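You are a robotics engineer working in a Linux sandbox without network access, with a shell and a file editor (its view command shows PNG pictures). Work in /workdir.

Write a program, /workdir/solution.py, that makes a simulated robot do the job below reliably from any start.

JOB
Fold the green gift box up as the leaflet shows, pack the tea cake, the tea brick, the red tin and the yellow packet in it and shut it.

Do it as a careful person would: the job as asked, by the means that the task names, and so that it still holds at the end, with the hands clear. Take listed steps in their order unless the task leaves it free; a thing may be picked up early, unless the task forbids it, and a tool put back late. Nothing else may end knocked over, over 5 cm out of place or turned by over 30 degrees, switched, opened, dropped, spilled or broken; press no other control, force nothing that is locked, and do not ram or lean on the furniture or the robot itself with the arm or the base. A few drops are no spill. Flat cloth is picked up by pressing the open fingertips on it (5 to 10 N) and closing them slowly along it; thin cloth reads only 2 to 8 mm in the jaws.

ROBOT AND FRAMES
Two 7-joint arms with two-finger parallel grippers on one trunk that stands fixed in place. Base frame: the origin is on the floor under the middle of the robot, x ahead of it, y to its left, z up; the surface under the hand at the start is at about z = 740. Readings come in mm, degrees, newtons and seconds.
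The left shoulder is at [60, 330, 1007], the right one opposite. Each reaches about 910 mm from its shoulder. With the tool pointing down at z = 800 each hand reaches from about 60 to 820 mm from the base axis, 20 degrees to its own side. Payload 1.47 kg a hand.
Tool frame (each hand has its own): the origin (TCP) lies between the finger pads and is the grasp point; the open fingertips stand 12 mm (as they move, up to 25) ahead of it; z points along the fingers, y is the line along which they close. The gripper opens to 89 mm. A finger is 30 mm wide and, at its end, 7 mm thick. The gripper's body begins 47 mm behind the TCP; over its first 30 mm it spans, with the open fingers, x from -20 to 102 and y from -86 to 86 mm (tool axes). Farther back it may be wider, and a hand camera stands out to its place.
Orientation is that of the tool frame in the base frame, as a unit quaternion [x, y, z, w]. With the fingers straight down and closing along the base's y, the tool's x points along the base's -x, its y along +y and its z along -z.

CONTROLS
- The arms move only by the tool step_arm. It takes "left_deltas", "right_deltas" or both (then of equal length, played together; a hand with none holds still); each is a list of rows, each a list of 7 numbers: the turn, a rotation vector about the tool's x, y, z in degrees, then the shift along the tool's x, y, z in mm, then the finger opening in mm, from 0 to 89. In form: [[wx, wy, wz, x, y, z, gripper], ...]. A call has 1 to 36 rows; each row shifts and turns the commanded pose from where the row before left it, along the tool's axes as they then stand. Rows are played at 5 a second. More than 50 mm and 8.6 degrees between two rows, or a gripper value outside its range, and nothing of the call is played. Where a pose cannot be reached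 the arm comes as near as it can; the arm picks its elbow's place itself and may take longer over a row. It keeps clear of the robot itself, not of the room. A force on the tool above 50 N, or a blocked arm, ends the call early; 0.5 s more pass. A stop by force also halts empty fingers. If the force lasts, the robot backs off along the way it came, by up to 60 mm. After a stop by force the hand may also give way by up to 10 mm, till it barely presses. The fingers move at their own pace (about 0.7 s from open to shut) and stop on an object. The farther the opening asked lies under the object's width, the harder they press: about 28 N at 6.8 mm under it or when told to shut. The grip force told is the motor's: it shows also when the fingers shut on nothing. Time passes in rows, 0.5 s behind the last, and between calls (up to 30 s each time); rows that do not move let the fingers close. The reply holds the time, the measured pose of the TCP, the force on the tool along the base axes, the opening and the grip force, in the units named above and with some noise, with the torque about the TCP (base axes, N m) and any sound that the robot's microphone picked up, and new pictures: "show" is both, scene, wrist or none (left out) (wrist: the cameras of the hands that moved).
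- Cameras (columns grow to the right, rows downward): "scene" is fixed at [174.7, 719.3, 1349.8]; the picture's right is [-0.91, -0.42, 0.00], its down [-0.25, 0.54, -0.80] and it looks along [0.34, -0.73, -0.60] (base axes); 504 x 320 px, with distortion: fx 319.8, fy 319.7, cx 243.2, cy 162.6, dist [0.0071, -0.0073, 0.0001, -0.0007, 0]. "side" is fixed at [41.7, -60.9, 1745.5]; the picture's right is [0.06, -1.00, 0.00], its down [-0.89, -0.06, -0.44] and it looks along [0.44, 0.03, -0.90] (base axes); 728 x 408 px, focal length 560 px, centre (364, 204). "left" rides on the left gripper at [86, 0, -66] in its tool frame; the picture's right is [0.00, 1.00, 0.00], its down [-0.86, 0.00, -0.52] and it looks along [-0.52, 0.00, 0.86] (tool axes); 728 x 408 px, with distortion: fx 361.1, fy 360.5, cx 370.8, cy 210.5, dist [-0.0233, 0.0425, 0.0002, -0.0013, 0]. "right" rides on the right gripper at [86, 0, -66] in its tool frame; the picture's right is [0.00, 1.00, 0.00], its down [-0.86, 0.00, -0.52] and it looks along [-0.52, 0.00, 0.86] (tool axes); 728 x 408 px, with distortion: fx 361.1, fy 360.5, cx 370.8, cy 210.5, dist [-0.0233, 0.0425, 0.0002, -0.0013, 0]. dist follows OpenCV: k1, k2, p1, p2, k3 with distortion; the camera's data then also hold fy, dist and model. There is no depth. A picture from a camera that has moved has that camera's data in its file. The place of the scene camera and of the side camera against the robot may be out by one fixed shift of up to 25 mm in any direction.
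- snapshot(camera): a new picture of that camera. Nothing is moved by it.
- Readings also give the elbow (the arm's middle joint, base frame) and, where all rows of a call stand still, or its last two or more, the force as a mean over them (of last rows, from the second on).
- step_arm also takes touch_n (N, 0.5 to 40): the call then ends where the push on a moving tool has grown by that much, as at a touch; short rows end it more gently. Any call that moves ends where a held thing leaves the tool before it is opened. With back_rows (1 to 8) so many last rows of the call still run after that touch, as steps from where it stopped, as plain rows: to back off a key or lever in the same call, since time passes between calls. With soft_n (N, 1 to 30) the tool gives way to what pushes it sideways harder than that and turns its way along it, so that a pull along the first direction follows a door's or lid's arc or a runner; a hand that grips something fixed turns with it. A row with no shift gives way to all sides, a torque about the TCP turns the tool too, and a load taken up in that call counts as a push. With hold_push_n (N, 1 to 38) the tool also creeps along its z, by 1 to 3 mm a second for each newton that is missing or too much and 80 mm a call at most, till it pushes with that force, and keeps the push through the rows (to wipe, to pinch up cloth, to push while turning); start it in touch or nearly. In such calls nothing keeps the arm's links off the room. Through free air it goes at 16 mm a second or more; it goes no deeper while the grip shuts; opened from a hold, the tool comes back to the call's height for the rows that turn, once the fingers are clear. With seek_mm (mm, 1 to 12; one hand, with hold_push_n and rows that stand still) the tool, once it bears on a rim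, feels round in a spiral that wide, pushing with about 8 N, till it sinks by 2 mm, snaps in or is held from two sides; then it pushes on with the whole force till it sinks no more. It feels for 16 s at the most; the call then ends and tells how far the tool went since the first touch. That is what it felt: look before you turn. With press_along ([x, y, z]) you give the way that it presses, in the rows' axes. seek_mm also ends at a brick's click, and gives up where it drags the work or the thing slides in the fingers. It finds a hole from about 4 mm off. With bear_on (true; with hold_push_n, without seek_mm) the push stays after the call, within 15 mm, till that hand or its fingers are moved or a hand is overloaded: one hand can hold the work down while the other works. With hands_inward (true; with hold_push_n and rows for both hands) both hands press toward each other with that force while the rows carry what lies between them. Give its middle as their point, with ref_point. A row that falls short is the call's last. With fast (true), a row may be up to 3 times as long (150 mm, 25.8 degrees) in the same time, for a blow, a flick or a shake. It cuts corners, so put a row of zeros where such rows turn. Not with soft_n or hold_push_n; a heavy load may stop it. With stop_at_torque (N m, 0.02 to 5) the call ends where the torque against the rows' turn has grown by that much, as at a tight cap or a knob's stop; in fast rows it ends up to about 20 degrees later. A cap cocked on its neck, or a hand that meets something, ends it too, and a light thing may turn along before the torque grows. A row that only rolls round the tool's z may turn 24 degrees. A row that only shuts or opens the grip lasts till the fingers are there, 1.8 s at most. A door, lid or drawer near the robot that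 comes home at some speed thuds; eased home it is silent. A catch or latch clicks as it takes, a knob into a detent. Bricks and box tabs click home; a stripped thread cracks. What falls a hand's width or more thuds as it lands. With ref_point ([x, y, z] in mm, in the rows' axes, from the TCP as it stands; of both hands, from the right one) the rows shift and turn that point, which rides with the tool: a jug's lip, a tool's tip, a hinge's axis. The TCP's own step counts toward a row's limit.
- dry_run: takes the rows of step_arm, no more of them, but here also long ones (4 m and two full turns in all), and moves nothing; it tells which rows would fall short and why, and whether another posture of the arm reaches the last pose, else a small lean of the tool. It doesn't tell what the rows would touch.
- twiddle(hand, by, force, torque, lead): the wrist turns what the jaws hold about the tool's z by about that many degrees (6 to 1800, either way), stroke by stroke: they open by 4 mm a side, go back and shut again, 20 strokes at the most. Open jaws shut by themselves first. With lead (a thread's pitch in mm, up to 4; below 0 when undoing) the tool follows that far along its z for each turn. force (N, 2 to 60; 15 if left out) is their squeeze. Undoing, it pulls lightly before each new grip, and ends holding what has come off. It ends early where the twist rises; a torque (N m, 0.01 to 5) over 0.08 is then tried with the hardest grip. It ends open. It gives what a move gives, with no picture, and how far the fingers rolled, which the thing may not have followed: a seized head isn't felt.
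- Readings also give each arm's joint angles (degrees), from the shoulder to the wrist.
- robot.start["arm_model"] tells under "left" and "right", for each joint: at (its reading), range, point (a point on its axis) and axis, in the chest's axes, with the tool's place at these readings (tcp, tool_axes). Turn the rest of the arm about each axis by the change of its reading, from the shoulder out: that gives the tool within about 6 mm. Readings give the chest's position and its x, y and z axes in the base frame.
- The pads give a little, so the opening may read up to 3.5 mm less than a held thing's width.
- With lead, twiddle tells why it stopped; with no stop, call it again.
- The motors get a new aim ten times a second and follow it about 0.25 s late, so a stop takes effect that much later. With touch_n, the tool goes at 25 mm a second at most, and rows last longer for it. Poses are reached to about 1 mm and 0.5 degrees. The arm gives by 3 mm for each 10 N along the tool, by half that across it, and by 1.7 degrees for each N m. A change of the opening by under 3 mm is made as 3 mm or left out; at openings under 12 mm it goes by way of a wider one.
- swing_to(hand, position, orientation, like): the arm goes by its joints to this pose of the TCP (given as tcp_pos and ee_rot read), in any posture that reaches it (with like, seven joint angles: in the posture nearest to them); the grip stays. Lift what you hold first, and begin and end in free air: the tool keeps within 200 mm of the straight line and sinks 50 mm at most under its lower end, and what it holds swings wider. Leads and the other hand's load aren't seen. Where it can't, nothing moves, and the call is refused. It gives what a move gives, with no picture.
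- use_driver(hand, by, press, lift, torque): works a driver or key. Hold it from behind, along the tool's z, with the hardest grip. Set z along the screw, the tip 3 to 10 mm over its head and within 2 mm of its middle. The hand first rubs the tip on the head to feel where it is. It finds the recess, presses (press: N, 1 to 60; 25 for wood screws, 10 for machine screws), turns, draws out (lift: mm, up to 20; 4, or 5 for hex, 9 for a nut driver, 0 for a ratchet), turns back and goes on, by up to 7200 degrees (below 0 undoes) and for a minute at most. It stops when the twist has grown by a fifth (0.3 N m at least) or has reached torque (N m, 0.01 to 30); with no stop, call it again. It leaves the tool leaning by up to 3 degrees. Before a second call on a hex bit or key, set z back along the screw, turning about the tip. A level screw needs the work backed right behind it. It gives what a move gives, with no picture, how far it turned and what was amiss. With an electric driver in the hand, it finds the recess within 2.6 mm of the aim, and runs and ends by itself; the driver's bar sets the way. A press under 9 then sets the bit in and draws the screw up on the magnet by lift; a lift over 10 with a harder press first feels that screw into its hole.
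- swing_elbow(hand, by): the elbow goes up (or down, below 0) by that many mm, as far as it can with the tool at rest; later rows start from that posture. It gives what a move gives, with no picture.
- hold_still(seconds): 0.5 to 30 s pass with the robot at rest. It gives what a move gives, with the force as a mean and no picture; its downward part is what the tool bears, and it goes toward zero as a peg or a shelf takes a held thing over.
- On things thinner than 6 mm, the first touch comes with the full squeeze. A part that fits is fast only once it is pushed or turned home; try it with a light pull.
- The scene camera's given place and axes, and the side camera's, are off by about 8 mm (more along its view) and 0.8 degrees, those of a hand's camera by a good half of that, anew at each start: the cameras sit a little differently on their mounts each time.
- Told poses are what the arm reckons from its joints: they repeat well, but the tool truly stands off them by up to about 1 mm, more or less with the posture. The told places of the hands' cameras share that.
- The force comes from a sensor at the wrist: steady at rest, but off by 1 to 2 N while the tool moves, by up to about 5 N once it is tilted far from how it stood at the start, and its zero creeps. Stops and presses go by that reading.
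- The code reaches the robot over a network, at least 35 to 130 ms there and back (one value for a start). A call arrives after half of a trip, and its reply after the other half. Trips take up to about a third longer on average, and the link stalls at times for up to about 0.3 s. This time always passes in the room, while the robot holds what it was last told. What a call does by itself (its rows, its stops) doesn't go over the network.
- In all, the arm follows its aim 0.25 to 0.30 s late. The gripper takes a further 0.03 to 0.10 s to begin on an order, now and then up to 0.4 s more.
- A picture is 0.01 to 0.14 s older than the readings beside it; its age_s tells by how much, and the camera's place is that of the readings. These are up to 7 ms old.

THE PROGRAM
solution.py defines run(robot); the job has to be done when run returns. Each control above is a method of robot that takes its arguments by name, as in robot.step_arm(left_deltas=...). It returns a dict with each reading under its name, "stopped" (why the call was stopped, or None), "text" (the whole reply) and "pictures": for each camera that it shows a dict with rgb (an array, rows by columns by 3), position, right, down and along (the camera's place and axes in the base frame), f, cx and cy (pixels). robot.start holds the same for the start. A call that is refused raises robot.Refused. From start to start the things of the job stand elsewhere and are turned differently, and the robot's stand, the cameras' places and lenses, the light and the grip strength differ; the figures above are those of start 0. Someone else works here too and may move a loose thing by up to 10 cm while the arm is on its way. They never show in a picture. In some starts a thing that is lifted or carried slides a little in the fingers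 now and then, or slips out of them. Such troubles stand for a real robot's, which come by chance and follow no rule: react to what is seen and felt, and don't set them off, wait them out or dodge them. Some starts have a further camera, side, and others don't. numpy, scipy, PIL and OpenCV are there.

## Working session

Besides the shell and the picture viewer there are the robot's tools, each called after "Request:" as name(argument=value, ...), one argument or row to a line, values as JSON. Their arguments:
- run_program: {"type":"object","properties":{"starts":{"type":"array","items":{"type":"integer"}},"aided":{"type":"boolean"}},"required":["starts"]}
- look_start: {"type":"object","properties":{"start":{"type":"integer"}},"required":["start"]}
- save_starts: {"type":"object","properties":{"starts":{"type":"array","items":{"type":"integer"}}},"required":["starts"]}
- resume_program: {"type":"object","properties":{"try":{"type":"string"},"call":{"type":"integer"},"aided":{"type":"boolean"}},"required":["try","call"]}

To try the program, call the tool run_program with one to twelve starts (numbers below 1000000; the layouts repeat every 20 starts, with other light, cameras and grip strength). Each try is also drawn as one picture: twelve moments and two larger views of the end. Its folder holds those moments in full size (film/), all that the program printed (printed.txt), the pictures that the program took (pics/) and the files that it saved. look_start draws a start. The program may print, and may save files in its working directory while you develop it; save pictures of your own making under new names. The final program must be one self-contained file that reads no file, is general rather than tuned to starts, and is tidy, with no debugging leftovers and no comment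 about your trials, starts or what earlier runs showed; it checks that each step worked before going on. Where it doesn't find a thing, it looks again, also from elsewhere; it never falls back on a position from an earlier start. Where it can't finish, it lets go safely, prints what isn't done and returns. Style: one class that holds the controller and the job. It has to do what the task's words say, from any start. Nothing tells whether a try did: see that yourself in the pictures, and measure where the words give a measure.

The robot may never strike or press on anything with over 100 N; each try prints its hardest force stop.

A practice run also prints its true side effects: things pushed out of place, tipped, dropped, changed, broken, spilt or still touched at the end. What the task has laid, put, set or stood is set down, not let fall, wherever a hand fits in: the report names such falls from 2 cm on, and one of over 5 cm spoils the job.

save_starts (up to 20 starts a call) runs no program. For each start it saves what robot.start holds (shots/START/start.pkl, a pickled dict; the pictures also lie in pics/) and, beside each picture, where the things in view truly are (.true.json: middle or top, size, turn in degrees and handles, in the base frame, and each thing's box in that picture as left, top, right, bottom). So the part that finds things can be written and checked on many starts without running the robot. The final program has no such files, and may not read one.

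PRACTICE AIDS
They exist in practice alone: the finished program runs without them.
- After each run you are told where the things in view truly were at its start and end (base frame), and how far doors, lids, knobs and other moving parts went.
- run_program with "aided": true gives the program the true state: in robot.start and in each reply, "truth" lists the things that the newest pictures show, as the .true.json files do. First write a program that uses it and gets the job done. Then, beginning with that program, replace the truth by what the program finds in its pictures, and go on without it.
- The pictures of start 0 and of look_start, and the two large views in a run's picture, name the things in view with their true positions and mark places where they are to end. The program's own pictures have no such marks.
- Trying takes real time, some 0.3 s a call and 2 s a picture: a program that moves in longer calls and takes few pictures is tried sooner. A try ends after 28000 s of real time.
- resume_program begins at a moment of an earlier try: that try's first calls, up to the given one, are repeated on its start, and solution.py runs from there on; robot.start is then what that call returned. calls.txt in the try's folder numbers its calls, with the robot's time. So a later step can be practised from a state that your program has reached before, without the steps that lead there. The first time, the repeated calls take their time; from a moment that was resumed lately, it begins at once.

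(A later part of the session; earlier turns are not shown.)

```bash
cd /workdir; cat src/10_const.py src/30_fold.py
```

```text
# Balls that cover a hand, its camera and its wrist: x, y, z in the tool frame and the radius.
HAND_BALLS = [(0, -22, -78, 35), (0, 22, -78, 35), (0, 0, -115, 44), (-40, 0, -105, 27), (95, 0, -82, 26),
              (62, 0, -118, 16), (0, 0, -155, 44), (0, 0, -195, 48), (0, 0, -245, 54)]
MOST_GIVE = 35.0  # An arm that stays much farther behind its aim counts as blocked.
LEAFLET_WIDTH, LEAFLET_HEIGHT, LEAFLET_LEAN = 420.0, 265.0, 28.0

CARD, WALL, LID = 3.0, 50.0, 153.0
# A crease springs back to about three fifths of the angle that it was bent to.
# The wings and the tuck stay a little short of square, for their spring is what holds the lid shut.
SIDES = [Flap("right side", np.array([86.5, 0, 1.5]), X, 47.5, 153), Flap("left side", np.array([-86.5, 0, 1.5]), -X, 47.5, 153)]
WINGS = [Flap("right wing", np.array([82, 219, 1.5]), X, 39, 139), Flap("left wing", np.array([-82, 219, 1.5]), -X, 39, 139)]
TUCK = Flap("tuck", np.array([0, 281.5, 1.5]), Y, 40, 140)
FRONT = Flap("front", np.array([0, -81.6, 1.5]), -Y, 100, 90)
INNER = Flap("inner", np.array([0, -135, 2]), -Y, 46.5, 180)
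EAR_OVERFOLD = {1: 152, -1: 145}
# The creases that stay fixed once the front wall's tabs are home.
LOCKED = {"front": 90, "top": 87, "inner": 93, "right side": 90, "left side": 90, "right front ear": 90, "left front ear": 90}
# How far each crease has to stay bent for the next steps to work.
LEAST_FOLD = {"right side": 86, "left side": 86, "right back ear": 85, "left back ear": 85, "right front ear": 78, "left front ear": 78,
              "front": 82, "right wing": 81.5, "left wing": 81.5, "tuck": 73, "back": 82}

    # ---- folding

    @staticmethod
    def at_edge(flap, angle, lean, gap, below=0.0, offset=0.0):
        """An open hand, leaning outward, whose outer finger meets a flap with its pad so far past the edge."""
        radial, normal = cosd(angle) * flap.out + sind(angle) * Z, cosd(angle) * Z - sind(angle) * flap.out
        along, across = -sind(lean) * flap.out - cosd(lean) * Z, cosd(lean) * flap.out - sind(lean) * Z
        edge = flap.crease + flap.length * radial - (1.5 if below else 0.7) * normal
        corner = edge + below * (along if angle + lean < 90 else -radial)
        return Pose(corner - across * gap / 2 + offset, aim(along, np.cross(flap.out, Z)), gap)

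    def on_edge(self, hand, flap, angle, lean, gap, below, inward, upward):
        """The same, pushing toward the crease and round it with these forces."""
        force = upward * (cosd(angle) * Z - sind(angle) * flap.out) - inward * (cosd(angle) * flap.out + sind(angle) * Z)
        return self.at_edge(flap, angle, lean, gap, below, self.give(hand, force) + 0.1 * (force @ flap.out) * flap.out)

    def outline(self, flap, steps):
        """The way points of some steps (see on_edge), after one above the flap's edge."""
        return [self.at_edge(flap, 0, 6, steps[0][2], 0, 15 * flap.out + 50 * Z)] + [self.at_edge(flap, *step[:4]) for step in steps]

    def feel_edge(self, hand, flap, gap):
        """Slides a fingertip over the table up to a flat flap's edge; gives the flap as it was felt to lie."""
        self.move(hand, [self.at_edge(flap, 0, 6, gap, 0, 10 * flap.out + up * Z) for up in (4, 4, -1.5, -1.5)])
        for inward in (3, 7, 11):
            self.move(hand, [self.at_edge(flap, 0, 6, gap, 0, self.give(hand, -3 * (Z + flap.out)) - Z - inward * flap.out)] * 2, step=4)
            self.rep('edge', [hand], []) #D
            push, off = self.force(hand) @ flap.out, self.pose(hand, aimed=False).tip - self.at_edge(flap, 0, 6, gap).tip
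            if push > 5 and off[2] < 1.5:
                return flap._replace(crease=flap.crease + (off @ flap.out + 0.1 * push) * flap.out)
        raise Failure(f"the edge of the {flap.name} is not felt")

    def pry(self, hand, flap, lift):
        """Pushes a finger's pad against a flat flap's edge and lifts it by the friction there, so that a finger fits under it.

        Gives the flap as it was felt to lie.
        """
        gap, (angle, lean, last_gap) = lift[0][2], lift[-1][:3]
        for push in (16, 18, 20):
            felt = flap = self.feel_edge(hand, flap, gap)
            for _ in range(3):
                self.move(hand, [self.on_edge(hand, felt, 0, 6, gap, 0, 16, -5)] * 3, step=4)
                self.rep('preload', [hand], []) #D
                lacking = push - self.force(hand) @ flap.out
                felt = felt._replace(crease=felt.crease - np.clip(0.4 * lacking, -2, 4) * flap.out)
                if -2 < lacking < 1.5:
                    break
            self.move(hand, [self.on_edge(hand, felt, *step) for step in lift], step=3.5, swing=4)
            self.rep('first', [hand], [flap.name, 'front', 'top'][:1 + 2 * (flap.name == 'inner')]) #D
            self.rest(hand)
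            laden = self.force(hand)
            self.move(hand, [self.on_edge(hand, felt, angle - 15, 0.6 * lean, last_gap, 0, 3, 0),
                             self.at_edge(felt, 0.45 * angle, 0.45 * lean, last_gap, 0, 13 * flap.out)], step=9)
            self.rest(hand)
            log('   laden', laden, self.force(hand)) #D
            if np.linalg.norm(laden - self.force(hand)) > 1.2:
                return felt
        raise Failure(f"the {flap.name} slips off the finger")

    def feel_crease(self, hand, flap):
        """Slides a finger's pad down a nearly upright flap till its tip bears on the crease; gives the flap as it was felt to lie."""
        foot, outward = self.at_edge(flap, 78, 12, 24, flap.length - 3.5), sind(78) * flap.out - cosd(78) * Z
        self.move(hand, [self.at_edge(flap, 78, 12, 24, 10, 2 * outward), foot._replace(tip=foot.tip + 2 * outward)], step=8)
        for inward in (0, 3, 6, 9, 12):
            self.move(hand, [foot._replace(tip=foot.tip + self.give(hand, -8 * flap.out) - inward * flap.out)] * 3, step=4)
            push, off = self.force(hand) @ flap.out, self.pose(hand, aimed=False).tip - foot.tip
            self.rep('foot %.1f %.1f' % (push, off @ outward + 0.1 * push), [hand], [flap.name]) #D
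            if push > 8:
                felt = flap._replace(crease=flap.crease + (off @ outward + 0.1 * push) * flap.out)
                self.move(hand, [self.at_edge(felt, 78, 12, 24, below, 2 * outward) for below in (flap.length - 3.5, 10)], step=8)
                return felt
        raise Failure(f"the crease of the {flap.name} is not felt")

    @staticmethod
    def strokes(flap, lean):
        """Steps (see on_edge) that lift a flap off the table by its edge, and then bend it over by its face."""
        gap = min(flap.length + 8, 56)
        lift = [(0, np.degrees(3.6 / gap), gap, 0, 18, -2), (8, -3, gap, 0, 21, 2), (16, -2, gap + 4, 0, 24, 4),
                (25, 3, gap + 4, 0, 21, 4), (35, 8, gap + 4, 0, 19, 4), (45, 13, gap + 4, 0, 18, 4)]
        # Beyond 140 degrees a side's ears bear on the floor, and it takes more force.
        bend = [(15, 6, gap, 10, 3, 0), (25, 8, gap, 10, 7, 2), (35, 10, 40, 10, 8, 4), (50, 12, 32, 10, 6, 4), (65, 12, 24, 10, 5, 3),
                *((angle, 12 + (lean - 12) * share, 17, 11 - share, 0, 4 + 2 * share + np.clip(angle - 140, 0, 5) * ("side" in flap.name))
                  for angle, share in zip([*np.linspace(78, 124, 5), *np.linspace(132, flap.overfold, 3)], (0.2, 0.5, 0.8, *[1] * 5)))]
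        return lift, bend

    def raise_flap(self, flap):
        """Holds the box down with one hand, while the other raises a flap and creases it, further if it sprang back too far."""
        def ways(offset):
            shifted = flap._replace(crease=flap.crease + offset, overfold=flap.overfold + 5 * (angle > 60))
            return [((shifted, lean), self.outline(shifted, sum(self.strokes(shifted, lean), []))) for lean in (16, 5, 27)]

        angle, middle, along = self.folds[flap.name], np.array([*flap.crease[:2], CARD]), np.cross(flap.out, Z)
        hand, (flap, lean) = self.hold_down([(middle - 115 * flap.out, -flap.out, ways(0))] + [
            (middle - 98 * flap.out + 44 * way, way, ways(-24 * way)) for way in (along, -along)], 9 * flap.out - 38 * Z)
        lift, bend = self.strokes(flap, lean)
        bend = [step for step in bend if step[0] > min(angle, 70) - 25]
        if angle < 14:
            flap = self.pry(hand, flap, lift)
        else:
            self.move(hand, [self.at_edge(flap, *bend[0][:4], 10 * flap.out + 45 * Z)], step=10)
        self.move(hand, [self.at_edge(flap, *bend[0][:4], 10 * flap.out)], step=10)
        self.move(hand, [self.on_edge(hand, flap, *step) for step in bend[:-8]], step=6, swing=4)
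        flap = self.feel_crease(hand, flap)
        self.move(hand, [self.on_edge(hand, flap, *step) for step in bend[-8:-3]], step=6, swing=4)
        self.move(hand, [self.on_edge(hand, flap, *step) for step in bend[-3:]], step=1.5)
        self.rep('second', [hand], [flap.name]) #D
        self.state = self.robot.hold_still(seconds=8)
        self.move(hand, [self.at_edge(flap, *step[:4]) for step in bend[-4:-9:-1]], step=5)
        self.move(hand, [self.at_edge(flap, 66, 8, 30, 10, up * Z) for up in (0, 40)], step=12)
        self.let_go(OTHER[hand])
        self.expect({flap.name: 0.6 * flap.overfold})

    @staticmethod
    def ear_way(side, end, wall, ear):
        """Way points for shut fingers to push an ear in; side and end are signs along x and y, wall and ear the creases' angles."""
        up, inward = cosd(wall) * side * X + sind(wall) * Z, cosd(wall) * Z - sind(wall) * side * X

        def pose(angle, clear=0.0, rise=0.0):
            along, normal = cosd(angle) * end * Y + sind(angle) * inward, cosd(angle) * inward - sind(angle) * end * Y
            roll = np.clip(angle, 45, 135) - 90
            facing = cosd(roll) * side * X + sind(roll) * end * Y
            tip = np.array([side * 86.5, end * 78.2, 1.5]) + 18 * up + 36 * along - (9 + clear) * normal
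            return Pose(tip + rise * Z, aim(-Z, side * facing), 0)

        push = [pose(angle) for angle in np.linspace(0, EAR_OVERFOLD[end] + 8 * (ear > 60), 10)]
        return [pose(min(ear, 0), 26, 50), pose(min(ear, 0), 26), *push, pose(110), pose(76, 6), pose(76, 6, 55)]

    def fold_ears(self, end):
        """Turns in the two ears at the front (-1) or the back (1), as far as they aren't yet."""
        ears = {f"{name} {'back' if end > 0 else 'front'} ear": (side, self.folds[name + " side"]) for name, side in (("right", 1), ("left", -1))}
        ways = {name: self.ear_way(side, end, wall, self.folds[name]) for name, (side, wall) in ears.items() if not self.folded(name)}
        spots = [110] if end < 0 else [-105, 220] if self.folds["front"] < 10 else [220]
        hand, _ = self.hold_down([(np.array([0, y, CARD]), np.sign(y) * Y, [(None, sum(ways.values(), []))]) for y in spots], -22 * Z)
        for name, way in ways.items():
            self.move(hand, way[:2])
            self.move(hand, way[2:-3], step=12)
            self.rep('over', [hand], [name]) #D
            self.state = self.robot.hold_still(seconds=6)
            self.move(hand, way[-3:], step=20)
            self.expect({name: 90})
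        self.let_go(OTHER[hand])

    @staticmethod
    def forward_at(angle):
        """The way that a front panel points when it is raised by an angle."""
        return sind(angle) * Z - cosd(angle) * Y

    def over_wall(self, wall, gap, offset=0.0, lean=0.0):
        """Fingers, leaning inward, that reach down to just over the front wall's top crease, the outer pad on the card."""
        up = self.forward_at(90 + lean)
        tip = FRONT.crease + 47.1 * self.forward_at(wall) + 0.7 * up + max(gap - CARD, 0) / 2 * np.cross(up, X)
        return Pose(tip + offset, aim(-up, -X), gap)

    def rolling(self, wall, bend):
        """The inner finger pushes the inner wall with the edge of its pad, while the outer one backs the front wall.

        wall is the front wall's angle, bend that of the two creases along its top together.
        """
        lengths = (47.1, 6.7, np.interp(bend, [80, 110, 150], [24, 34, 43]), 4.5)
        pad = FRONT.crease - 3 * (Y + Z) + sum(length * self.forward_at(wall + angle)
                                               for length, angle in zip(lengths, (0, min(0.8 * bend, 97), bend, bend - 90)))
        lean, inward = np.interp(bend, [60, 80, 98, 140], [10, 22, 22, 0]), self.forward_at(wall + 90)
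        across = self.forward_at(180 - lean)
        gap = ((pad - FRONT.crease) @ inward + CARD / 2) / (across @ inward)
        return Pose(pad - gap / 2 * across, aim(self.forward_at(270 - lean), -X), gap)

    def squaring_way(self):
        """Way points for shut fingers to push both sides upright, which lean out after their ears were turned."""
        over = self.corners[:, 2].max() + 20
        return [Pose(np.array([side * x, -45, z]), aim(-Z, -X), 0) for side in (1, -1)
                for x, z in ((130, over), (130, 38), (112, 38), *[(100, 38)] * 3, (120, 38), (120, over))]

    def at_inner(self, wall, gap, reach, lean=0.0):
        """The same fingers, but so far up the inner wall."""
        return self.over_wall(wall, gap, 6.7 * self.forward_at(wall + 10) + reach * self.forward_at(90 + lean), lean)

    def creasing_ways(self, wall, bend):
        """Way points to stand the front panels up by the inner wall, to pinch them lower down and to fold the front wall out from there."""
        if wall + bend < 50:
            wall, reach, lean = 33, 31, -6
            enter = [self.at_edge(FRONT._replace(length=chord), angle, 12, 40, 11) for angle, chord in
                     ((9, 108), (9, 97), (14, 94), (22, 92), (35, 90))] + [self.at_inner(wall, 40, reach, lean)]
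        else:
            reach, lean = 20, 0
            outside = min(self.corners[:, 1].min() - 10 - self.at_inner(wall, CARD, 0).tip[1], -10)
            enter = [(pose := self.at_inner(wall, 75, reach))._replace(tip=pose.tip + outside * Y + up * Z) for up in (65, 0)]
        stand = [self.at_inner(wall, gap, reach, lean) for gap in (40, 30, 20, 12, 0, 0, 0)]
        stand += [self.at_inner(angle, 0, reach - 1) for angle in np.linspace(wall, 80, 5)[1:]]
        pinch = [self.at_inner(80, gap, reach - 1) for gap in (0, 15, 15)] + [self.over_wall(80, gap) for gap in (15, 15, 0, 0, 0)]
        crease = [self.over_wall(angle, 0, -inward * self.forward_at(angle), lean) for angle, lean, inward in
                  ((89, 0, 0), (89, 0, 0), (70, 0, 0), (55, 0, 1), (40, 3, 2), (25, 8, 3), (10, 18, 3), *[(10, 20, 3)] * 4, (28, 18, 0), (45, 16, 0))]
        return enter + stand + pinch, crease

    def rolling_ways(self):
        """Way points to get behind the creased front wall, to push it up and to roll the inner wall down."""
        push = [self.rolling(*angles) for angles in ((45, 60), (58, 70), (70, 78), (80, 83), (87, 86))]
        behind = ([self.over_wall(45, 56, up * Z - 14 * Y, 6) for up in (0, 0, 65)]
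                  + [push[0]._replace(tip=push[0].tip - 25 * Y + up * Z) for up in (45, -5)])
        return behind, push, [self.rolling(*angles) for angles in ((88, 94), (88, 104), (88, 116), (89, 128), (90, 140), (90, 150))]

    @staticmethod
    def astride(gap, offset=0.0):
        """Fingers down at the foot of the upright front wall, the outer one on its outer face."""
        return Pose(np.array([0, -83.1 + max(gap, 10) / 2, 4.5]) + offset, aim(-Z, -X), gap)

    def roll_front(self):
        """Raises the front wall and rolls the inner wall down over the ears; gives the hand, which is then astride the two.

        The inner wall only gets over the ears if the wall's top crease gives first, so that one is broken in beforehand.
        """
        wall, bend = self.folds["front"], self.folds["top"] + self.folds["inner"]
        lift = [(angle, lean, 56, 0, push, 2 * (angle > 0)) for angle, lean, push in
                ((0, 3.7, 18), (6, -1, 20), (14, -1, 22), (25, 4, 22), (35, 9, 20), (45, 15, 20), (56, 22, 20))]
        square, pried = self.squaring_way(), self.outline(INNER, lift) if wall + bend < 50 else []
        (pinch, crease), (behind, push, roll) = self.creasing_ways(wall, bend), self.rolling_ways()
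        hand = self.hold_floor(square + pried + pinch + crease + behind + push + roll, -9 * Y - 36 * Z)
        names = ['front', 'top', 'inner', 'right side', 'left side', 'right front ear', 'left front ear'] #D
        self.move(hand, square + (pried or pinch)[:1], step=25)
        self.rep('square', [hand], names) #D
        if 2 * wall + bend < 14:
            self.pry(hand, INNER, lift)
        self.push_more(OTHER[hand], 9 * Y + 10 * Z)
        self.move(hand, pinch, step=8)
        self.rep('pinch', [hand], names) #D
        if 0.5 * CARD < self.width(hand) < 2 * CARD:
            self.move(hand, crease, step=5)
            self.move(hand, behind, step=20)
        elif self.width(hand) > 2 * CARD and not pried:
            # A top crease that is broken in already folds up under the pinch.
            self.move(hand, [self.over_wall(80, 56, up * Z - 8 * Y) for up in (0, 0, 0, 45)] + behind[-2:], step=20)
        else:
            raise Failure("the front wall is not between the fingers")
        self.rep('behind', [hand], names) #D
        self.move(hand, push, step=10)
        self.rep('up', [hand], names) #D
        if not self.move(hand, roll, step=4, touch_n=16) and self.pose(hand, aimed=False).tip[2] > 18:
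            self.rep('jam', [hand], names) #D
            raise Failure("the inner wall catches on the ears")
        self.rep('roll', [hand], names) #D
        return hand

    def hold_floor(self, way, force):
        return self.hold_down([(np.array([0, 45, CARD]), Y, [(None, way)])], force, 30)[0]

    def clamp(self, hand):
        """Pinches the inner wall to the front wall; while its tabs stick on the floor, the pinch is eased up and rocked."""
        self.push_more(OTHER[hand], 6 * Y - 6 * Z)
        self.move(hand, [self.astride(gap) for gap in (26, 26, 20, 20, 14, 14, 0, 0, 0, 0)])
        for _ in range(4):
            self.rep('clamp', [hand], ['front', 'top', 'inner']) #D
            if self.width(hand) < 2 * CARD:
                raise Failure("the front wall is not between the fingers")
            if self.width(hand) < 11:
                return
            self.move(hand, [self.astride(0, offset) for offset in (10 * Z, 10 * Z - 5 * Y, -5 * Y, 0, 0, 0)], step=2)
        raise Failure("the inner wall sticks on the floor")

    def fold_front(self):
        """Folds the inner wall down against the front wall, then presses on their top till both tabs have clicked home."""
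        self.locked, self.clicks = {}, 0
        if self.folds["front"] < 78:
            hand = self.roll_front()
        else:
            way = [self.astride(56, up * Z - 4 * Y) for up in (80, 6)]
            hand = self.hold_floor(way, -26 * Z)
            self.move(hand, way, step=15)
        self.clamp(hand)
        self.move(hand, [self.astride(30, up * Z - 10 * Y) for up in (3, 3, 60)], step=25)
        for x, force in ((0, 25), (48, 35), (-48, 35)):
            if self.clicks < 2:
                self.move(hand, [self.astride(0, x * X + 60 * Z)] * 4)
                self.press(hand, self.astride(0, x * X + 45.5 * Z), -force * Z)
                self.move(hand, [self.astride(0, x * X + 60 * Z)], step=10)
        self.rep('home %d' % self.clicks, [hand], ['front', 'top', 'inner']) #D
        self.let_go(OTHER[hand])
        self.locked = LOCKED
        self.expect(LOCKED)
```

```bash
cd /workdir; cat src/20_arm.py
```

```text
class GiftBoxJob:
    """The controller of both arms and the job."""

    def __init__(self, robot):
        self.robot = robot
        self.state = robot.start
        self.table = 740.0
        self.origin, self.yaw = np.zeros(2), 0.0
        self.folds = {name: 0.0 for name in PANELS if name != "floor"}
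        self.locked, self.clicks, self.alarms = {}, 0, 0
        self.leaflet, self.table_edge = None, 0.0
        self.teas, self.set_down, self.sights = {}, {}, []
        self.tints, self.mounts = {}, {hand: np.zeros(6) for hand in HANDS}
        self.chain = {hand: self.read_chain(hand) for hand in HANDS}
        self.gap = {hand: float(np.clip(self.state[hand + "_gripper_width"], 0, 89)) for hand in HANDS}
        self.aimed = {hand: self.measured(hand) for hand in HANDS}
        self.flipped = {hand: False for hand in HANDS}
        self.zero = {hand: np.zeros(3) for hand in HANDS}
        self.corners = np.zeros((1, 3))
        self.followed, self.failed, self.holder = [], [], None

    # ---- readings and frames

    def measured(self, hand):
        return (np.array(self.state[hand + "_tcp_pos"], float),
                Rotation.from_quat(self.state[hand + "_ee_rot"]).as_matrix())

    def joints(self, hand):
        return np.array(self.state[hand + "_joint angles"], float)

    def width(self, hand):
        return self.state[hand + "_gripper_width"]

    def force(self, hand):
        """The force on the tool along the box's axes."""
        return turn(Z, -self.yaw) @ (np.array(self.state[hand + "_ft_force"]) - self.zero[hand])

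    def to_base(self, points):
        return np.asarray(points, float) @ turn(Z, self.yaw).T + [*self.origin, self.table]

    def to_box(self, points):
        return (np.asarray(points, float) - [*self.origin, self.table]) @ turn(Z, self.yaw)

    def tcp_of(self, pose, flipped):
        axes = turn(Z, self.yaw) @ pose.axes * ([-1, -1, 1] if flipped else 1)
        return self.to_base(pose.tip) - axes[:, 2] * tip_lead(pose.gap), axes, pose.gap

    def pose(self, hand, aimed=True):
        """The commanded or the measured pose of a hand in the box frame."""
        tcp, axes = self.aimed[hand] if aimed else self.measured(hand)
        tip = self.to_box(tcp + axes[:, 2] * tip_lead(self.gap[hand]))
        return Pose(tip, turn(Z, -self.yaw) @ axes * ([-1, -1, 1] if self.flipped[hand] else 1), self.gap[hand])

    # ---- arm model

    def read_chain(self, hand):
        model = self.state["arm_model"][hand] if "arm_model" in self.state else ARM[hand]
        chest, place = np.array(self.state["chest axes"]).T, np.array(self.state["chest position"])
        axes = np.array([unit(chest @ axis) for axis in model["axis"]])
        return {"at": np.array(model["at"]), "range": np.array(model["range"]), "axes": axes,
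                "cross": np.array([np.cross(np.eye(3), axis) for axis in axes]),
                "points": np.array(model["point"]) @ chest.T + place,
                "tcp": chest @ model["tcp"] + place, "tool": chest @ np.array(model["tool_axes"]).T}

    def forward(self, hand, joints):
        """For rows of joint angles: the TCP, the tool's axes and each joint's point and axis."""
        chain, count = self.chain[hand], len(joints)
        turned, shift = np.tile(np.eye(3), (count, 1, 1)), np.zeros((count, 3))
        angles = np.radians(joints - chain["at"])[:, :, None, None]
        steps = np.eye(3) + np.sin(angles) * chain["cross"] + (1 - np.cos(angles)) * (chain["cross"] @ chain["cross"])
        points, axes = np.empty((count, 7, 3)), np.empty((count, 7, 3))
        for i in range(7):
            points[:, i], axes[:, i] = turned @ chain["points"][i] + shift, turned @ chain["axes"][i]
            turned = turned @ steps[:, i]
            shift = points[:, i] - turned @ chain["points"][i]
        return turned @ chain["tcp"] + shift, turned @ chain["tool"], points, axes

    def solve(self, hand, joints, tcp, axes, rounds=3):
        """Moves rows of joint angles the shortest way to a pose, as the robot does; also gives what is left over."""
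        for _ in range(rounds):
            at, tool, points, hinges = self.forward(hand, joints)
            error = np.hstack([(tcp - at) / 300, Rotation.from_matrix(axes @ tool.transpose(0, 2, 1)).as_rotvec()])
            jacobian = np.concatenate([np.cross(hinges, at[:, None] - points) / 300, hinges], axis=2)
            step = jacobian @ np.linalg.solve(jacobian.transpose(0, 2, 1) @ jacobian + 1e-4 * np.eye(6), error[..., None])
            step = np.degrees(step[..., 0])
            joints = joints + step / np.maximum(1, np.abs(step).max(axis=1, keepdims=True) / 20)
        return joints, 300 * np.abs(error).max(axis=1)

    def follow(self, hand, joints, track):
        """The joint angles along a track (steps, candidates, 7) and each candidate's room to its limits in degrees."""
        trail, room = [joints], np.full(len(joints), 90.0)
        low, high = self.chain[hand]["range"].T
        for tcp, axes, _ in track:
            joints, miss = self.solve(hand, joints, tcp, axes)
            room = np.min([room, (joints - low).min(axis=1), (high - joints).min(axis=1), joints[:, 3] - 25,
                           45 - np.abs(joints - trail[-1]).max(axis=1), np.where(miss < 3, 90, -miss)], axis=0)
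            trail.append(joints)
        return np.array(trail[1:]), room

    def give(self, hand, force, joints=None):
        """How far beyond a thing the hand has to aim to push it with this force (box frame)."""
        tcp, _, points, hinges = self.forward(hand, (self.joints(hand) if joints is None else joints)[None])
        levers = np.cross(hinges[0, :4], tcp[0] - points[0, :4]) @ turn(Z, self.yaw)
        return (0.21 * np.eye(3) + 1.08e-6 * levers.T @ levers) @ force

    def spheres(self, hand, joints, gap):
        """Balls that cover the hand and the arm, for rows of joint angles: their middles and radii."""
        tcp, tool, points, _ = self.forward(hand, joints)
        balls = np.array(HAND_BALLS + [ball for side in (-1, 1) for ball in (
            (0, side * (gap / 2 + 3), 5, 17), (0, side * (gap / 2 + 8), -22, 18), (0, side * (40 + gap / 3), -46 - gap / 5, 17))])
        on_hand = tcp[:, None] + balls[:, :3] @ tool.transpose(0, 2, 1)
        share = np.linspace(0, 1, 7)[:, None]
        forearm = points[:, None, 5] + share * (points[:, None, 3] - points[:, None, 5])
        upper = points[:, None, 3] + share[1:6] * (points[:, None, 1] - points[:, None, 3])
        return np.concatenate([on_hand, forearm, upper], axis=1), np.r_[balls[:, 3], 56, 60, [66] * 10]

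    def clearance(self, hand, joints, gap):
        """For rows of joint angles: the least distance to the leaflet, and of the hand's body to the table, the box and the teas."""
        middles, radii = self.spheres(hand, joints, gap)
        body, bulk = middles[:, radii > 20], radii[radii > 20] - 10
        things = np.vstack([self.to_base(self.corners), *([*seen.spot, self.table + 28] for seen in self.teas.values())])
        return min((self.from_leaflet(middles) - radii).min(), (body[..., 2] - self.table - bulk).min(),
                   (np.linalg.norm(body[:, :8, None] - things, axis=3) - bulk[:8, None]).min())

    def apart(self, hand, joints, gap, other_joints=None, other_gap=None):
        """The least distance between the arms over rows of joint angles; the other arm stays put if none are given."""
        other = OTHER[hand]
        if other_joints is None:
            other_joints, other_gap = self.joints(other)[None], self.gap[other]
        (ours, radii), (theirs, their_radii) = self.spheres(hand, joints, gap), self.spheres(other, other_joints, other_gap)
        return (np.linalg.norm(ours[:, :, None] - theirs[:, None], axis=3) - radii[:, None] - their_radii).min()

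    def from_leaflet(self, points):
        """Distance of points (base frame) from the leaflet and its stand."""
        if self.leaflet is None:
            return np.full(points.shape[:-1], 1e3)
        local = (points - [*self.leaflet.spot, self.table]) @ turn(Z, self.leaflet.heading)
        outside = np.stack([local[..., 2] * sind(LEAFLET_LEAN) - local[..., 0] * cosd(LEAFLET_LEAN),
                            np.abs(local[..., 1]) - LEAFLET_WIDTH / 2, local[..., 2] - LEAFLET_HEIGHT], axis=-1)
        return np.linalg.norm(np.maximum(outside, 0), axis=-1) + np.minimum(outside.max(axis=-1), 0)

    # ---- motion

    @staticmethod
    def row_count(start, goal, step, swing):
        angle = np.degrees(Rotation.from_matrix(start[1].T @ goal[1]).magnitude())
        return int(max(np.linalg.norm(goal[0] - start[0]) / step, angle / swing)) + 1

    @staticmethod
    def between(start, goal, count):
        spin = Rotation.from_matrix(start[1].T @ goal[1]).as_rotvec()
        return [(start[0] + share * (goal[0] - start[0]), start[1] @ Rotation.from_rotvec(share * spin).as_matrix(), goal[2])
                for share in np.arange(1, count + 1) / count]

    def track(self, start, goals, step=45.0, swing=8.0):
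        """Cuts straight moves between TCP poses into rows of at most so many mm and degrees."""
        return [row for a, b in zip([start, *goals], goals) for row in self.between(a, b, self.row_count(a, b, step, swing))]

    def present(self, hand):
        return (*self.aimed[hand], self.gap[hand])

    def play(self, tracks, carrying=False, **options):
        """Plays equally long tracks of TCP poses for one hand or both; tells whether they ran to their end."""
        first, slips = 0, 0
        while first < max(map(len, tracks.values())):
            deltas = {}
            for hand, track in tracks.items():
                rows = deltas[hand + "_deltas"] = []
                for goal in track[first:first + 36]:
                    last = self.aimed[hand]
                    spin = Rotation.from_matrix(last[1].T @ goal[1]).as_rotvec(degrees=True)
                    shift = last[1].T @ (goal[0] - last[0])
                    spin, shift = spin / max(1, np.linalg.norm(spin) / 8.5), shift / max(1, np.linalg.norm(shift) / 49)
                    self.aimed[hand] = last[0] + last[1] @ shift, last[1] @ Rotation.from_rotvec(spin, degrees=True).as_matrix()
                    self.gap[hand] = float(np.clip(goal[2], 0, 89))
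                    rows.append([*map(float, spin), *map(float, shift), self.gap[hand]])
            self.state = self.robot.step_arm(**deltas, **options)
            self.clicks += sum(line.count("click") for line in self.state["text"].splitlines() if line.startswith("heard"))
            stop = self.state["stopped"] or ""
            if not stop and "out of reach" not in self.state["text"]:
                first += 36
                continue
            pushes = {hand: [self.present(hand)] * 2 for hand in HANDS
                      if hand not in tracks and np.linalg.norm(self.aimed[hand][0] - self.measured(hand)[0]) > 3}
            self.aimed.update({hand: self.measured(hand) for hand in (HANDS if stop else tracks)})
            if "touch_n" not in options and "left the tool" not in stop: log("CUT", [l[-110:] for l in self.state["text"].split("\n") if "out of reach" in l], self.state["stopped"]) #D
            if ("limit" in stop or "blocked" in stop) and not carrying:
                raise Failure("a hand met too much resistance")
            # Card that a finger merely lets go of counts as a lost thing too, which is no reason to stop.
            row = re.search(r"row (\d+)", stop)
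            if carrying or "left the tool" not in stop or slips > 5:
                return False
            # A stop ends the other hand's push, too.
            if pushes:
                self.play(pushes, carrying=True)
            first, slips = first + (max(int(row[1]) - 1, 0) if row else len(rows) - 1), slips + 1
        return True

    def move_both(self, ways, step=45.0, swing=8.0, **options):
        """Moves hands together through their way points in the box frame; tells whether they got to the last."""
        goals = {hand: [self.present(hand)] + [self.tcp_of(pose, self.flipped[hand]) for pose in way] for hand, way in ways.items()}
        counts = np.max([[self.row_count(a, b, step, swing) for a, b in zip(poses, poses[1:])] for poses in goals.values()], axis=0)
        return self.play({hand: [row for a, b, count in zip(poses, poses[1:], counts) for row in self.between(a, b, count)]
                          for hand, poses in goals.items()}, **options)

    def move(self, hand, way, **options):
        return self.move_both({hand: way}, **options)

    def shift(self, hand, by, gap=None, **options):
        now = self.pose(hand)
        return self.move(hand, [Pose(now.tip + by, now.axes, now.gap if gap is None else gap)], **options)

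    def rest(self, hand, rows=2):
        self.move(hand, [self.pose(hand)] * rows)

    # ---- getting from place to place

    def headroom(self):
        """The height at which the TCP passes over everything but the leaflet."""
        return self.table + max(150, self.corners[:, 2].max() + 60)

    def raised(self, pose):
        return (np.array([*pose[0][:2], max(pose[0][2], self.headroom())]), *pose[1:])

    def postures(self, hand, tcp, axes):
        """Joint angles that reach a pose, with the elbow from upright to well out."""
        reach = tcp - self.chain[hand]["points"][0]
        bearing = np.degrees(np.arctan2(reach[1], reach[0])) * (1 if hand == "right" else -1)
        seeds = np.array([[bearing + out, lift, -out, 120, wrist, 60, 0]
                          for out, lift, wrist in ((0, 5, 0), (65, -20, -20), (75, -50, -50))], float)
        _, tool, _, hinges = self.forward(hand, seeds)
        seeds[:, 6] = np.degrees(np.arctan2((np.cross(tool[:, :, 0], axes[:, 0]) * hinges[:, 6]).sum(axis=1), tool[:, :, 0] @ axes[:, 0]))
        joints, miss = self.solve(hand, seeds, tcp, axes, 20)
        joints[:, 6] = wrap(joints[:, 6])
        return joints[miss < 3]

    def plans(self, hand, way, flips=(False, True)):
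        """The postures in which an arm can work through way points, best first; those that just failed count less."""
        found, gap = [], max(pose.gap for pose in way)
        for flipped in flips:
            goals = [self.tcp_of(pose, flipped) for pose in way]
            goals.insert(0, self.raised(goals[0]))
            seeds = self.postures(hand, *goals[0][:2])
            if len(seeds):
                trails, room = self.follow(hand, seeds, self.track(goals[0], goals))
                marks = np.cumsum([self.row_count(a, b, 45, 8) for a, b in zip([goals[0], *goals], goals)]) - 1
                for i, joints in enumerate(seeds):
                    merit = min(room[i], self.clearance(hand, trails[:, i], gap), 25) - np.abs(joints - self.joints(hand)).max() / 80
                    failures = sum(plan.hand == hand and np.abs(plan.trail[1] - trails[marks[1], i]).max() < 6 for plan in self.failed)
                    found.append(Plan(max(merit - 4 * min(failures, 2), min(merit, 0)), hand, flipped, way[0], gap, trails[marks, i]))
        return sorted(found, key=lambda plan: -plan.merit)

    def best_plan(self, ways, hands=HANDS, flips=(False, True)):
        """The best plan for any of these hands and ways, and its way; each way comes with a handicap, the least first."""
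        found = []
        for handicap, way in ways:
            if any(entry[0] > 24 - handicap for entry in found):
                break
            found += [(plan.merit - handicap, plan, way) for hand in hands for plan in self.plans(hand, way, flips)[:1]]
        merit, plan, way = max(found, key=lambda entry: entry[0], default=(0, None, None))
        if plan is None or plan.merit < -6:
            raise Failure("no arm reaches the place for the next step")
        log("plan", plan.hand, "%.0f" % plan.merit, plan.flipped, round(plan.merit - merit)) if merit < 18 else 0 #D
        return plan, way

    def best_pair(self, choices, push=0 * Z):
        """The best plans for both hands to work together, and their ways.

        A choice holds ways for one hand, which then has to push so, and ways for the other, each under a label.
        Earlier ones are preferred.
        """
        found = []
        for (rank, (first_ways, second_ways)), hand in product(enumerate(choices), HANDS):
            if any(entry[0] > 22 - 3 * rank for entry in found):
                break
            firsts, seconds = ([(plan, index, label) for index, (label, way) in enumerate(ways) for plan in self.plans(arm, way)[:4]
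                                if plan.merit > -10] for arm, ways in ((hand, first_ways), (OTHER[hand], second_ways)))
            for (first, i, first_label), (second, j, second_label) in product(firsts, seconds):
                trail = first.trail if len(first.trail) == len(second.trail) else first.trail[-1:]
                apart = self.apart(hand, trail, first.gap, second.trail, second.gap)
                merit = min(first.merit, second.merit, apart - 5) + (first.merit + second.merit + min(apart, 80)) / 20
                strain = max(np.linalg.norm(self.give(hand, push, first.trail[-1])) - MOST_GIVE + 3, 0)
                found.append((merit - i - j - 3 * rank - strain, (first, second), (first_label, second_label), (round(apart), rank, i, j)))
        merit, plans, labels, info = max(found, key=lambda entry: entry[0], default=(-99, None, None, 0))
        log("pair %.0f" % merit, plans and (plans[0].hand, round(plans[0].merit), round(plans[1].merit), *info)) #D
        if merit < -12:
            raise Failure("the arms don't reach the places for the next step together")
        return plans, labels

    @staticmethod
    def resting(roll, outward=0):
        """Joint angles that hold a hand high up at its own side."""
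        return np.array([-10 - outward, -20, 0, 130, 0, 70, roll], float)

    def room_along(self, hand, stops, gap):
        """The least distance to anything while an arm swings through these postures."""
        trail = np.vstack([np.linspace(a, b, 14) for a, b in zip([self.joints(hand), *stops], stops)])[2:-1]
        middles, radii = self.spheres(hand, trail, gap)
        above = (middles[:, :, 2] - radii).min() - (self.headroom() - 85)
        return min(self.clearance(hand, trail, gap), self.apart(hand, trail, gap) - 10, above)

    def rise(self, hand):
        if self.aimed[hand][0][2] < self.headroom() - 5:
            self.play({hand: self.track(self.present(hand), [self.raised(self.present(hand))])})

    def routes(self, hand, goal):
        """Postures to swing through on the way to one, the route with most room first."""
        before, after = self.resting(self.joints(hand)[6]), self.resting(goal[6])
        higher = [self.solve(hand, joints[None], at[0] + 110 * Z, axes[0], 8)[0][0] for joints in (self.joints(hand), goal)
                  for at, axes, _, _ in [self.forward(hand, joints[None])]]
        routes = [[], higher[1:], higher, [before], [after], [before, after], [after, higher[1]], [higher[0], before, after, higher[1]]]
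        return sorted(routes, key=lambda stops: 2 * len(stops) - min(self.room_along(hand, stops + [goal], self.gap[hand]), 25))

    def travel(self, plan, alone=True):
        """Goes over the top to where a plan begins; a hand that works alone sends the other out of its way."""
        hand, goal = plan.hand, plan.trail[0]
        self.followed.append(plan)
        self.rise(hand)
        direct = np.vstack([np.linspace(self.joints(hand), goal, 10)[3:], plan.trail])
        if alone and self.apart(hand, direct, max(plan.gap, self.gap[hand])) < 30:
            self.park(OTHER[hand], plan)
        above = self.raised(self.tcp_of(plan.start, plan.flipped))
        for attempt in range(4):
            if all(self.swing(hand, stop) for stop in self.routes(hand, goal)[attempt]) and self.swing(hand, goal, above):
                break
        else:
            raise Failure(f"the {hand} arm finds no way to its place")
        self.flipped[hand] = plan.flipped
        if not self.move(hand, [plan.start] * 4):
            raise Failure(f"the {hand} hand was stopped on its way")
        log("arrived", hand, self.measured(hand)[0] - self.aimed[hand][0]) if np.linalg.norm(self.measured(hand)[0] - self.aimed[hand][0]) > 2.5 else 0 #D
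        log("posture", hand, self.joints(hand) - plan.trail[1]) if np.abs(self.joints(hand) - plan.trail[1]).max() > 15 else 0 #D
        self.zero[hand], self.aimed[hand] = np.array(self.state[hand + "_ft_force"]), self.measured(hand)
        return hand

    def swing(self, hand, joints, target=None):
        """Takes an arm by its joints to a posture, or to the nearest one with the TCP at a target; tells whether it got there."""
        tcp, axes = target[:2] if target else (part[0] for part in self.forward(hand, joints[None])[:2])
        if np.abs(joints - self.joints(hand)).max() < 3:
            return True
        try:
            self.state = self.robot.swing_to(hand=hand, position=tcp.tolist(), like=joints.tolist(),
                                             orientation=Rotation.from_matrix(axes).as_quat().tolist())
        except self.robot.Refused as refusal:
            log("swing refused", hand, str(refusal)[:150], self.joints(hand), joints) #D
            return False
        self.aimed[hand] = self.measured(hand)
        if self.state["stopped"] or np.linalg.norm(self.aimed[hand][0] - tcp) > 15: log("swing stopped", hand, self.state["text"][:300], self.joints(hand), joints) #D
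        if self.state["stopped"]:
            self.aimed[OTHER[hand]] = self.measured(OTHER[hand])
            raise Failure(f"the {hand} arm was stopped on its way")
        return np.linalg.norm(self.aimed[hand][0] - tcp) < 15

    def park(self, hand, plan=None):
        """Takes a hand out of the way to its own side, farther out if the other hand's plan needs it."""
        self.rise(hand)
        for outward in (0, 20, 40):
            joints = self.resting(self.joints(hand)[6], outward)
            if plan is None or self.apart(hand, joints[None], self.gap[hand], plan.trail, plan.gap) > 40:
                break
        self.swing(hand, joints)
```

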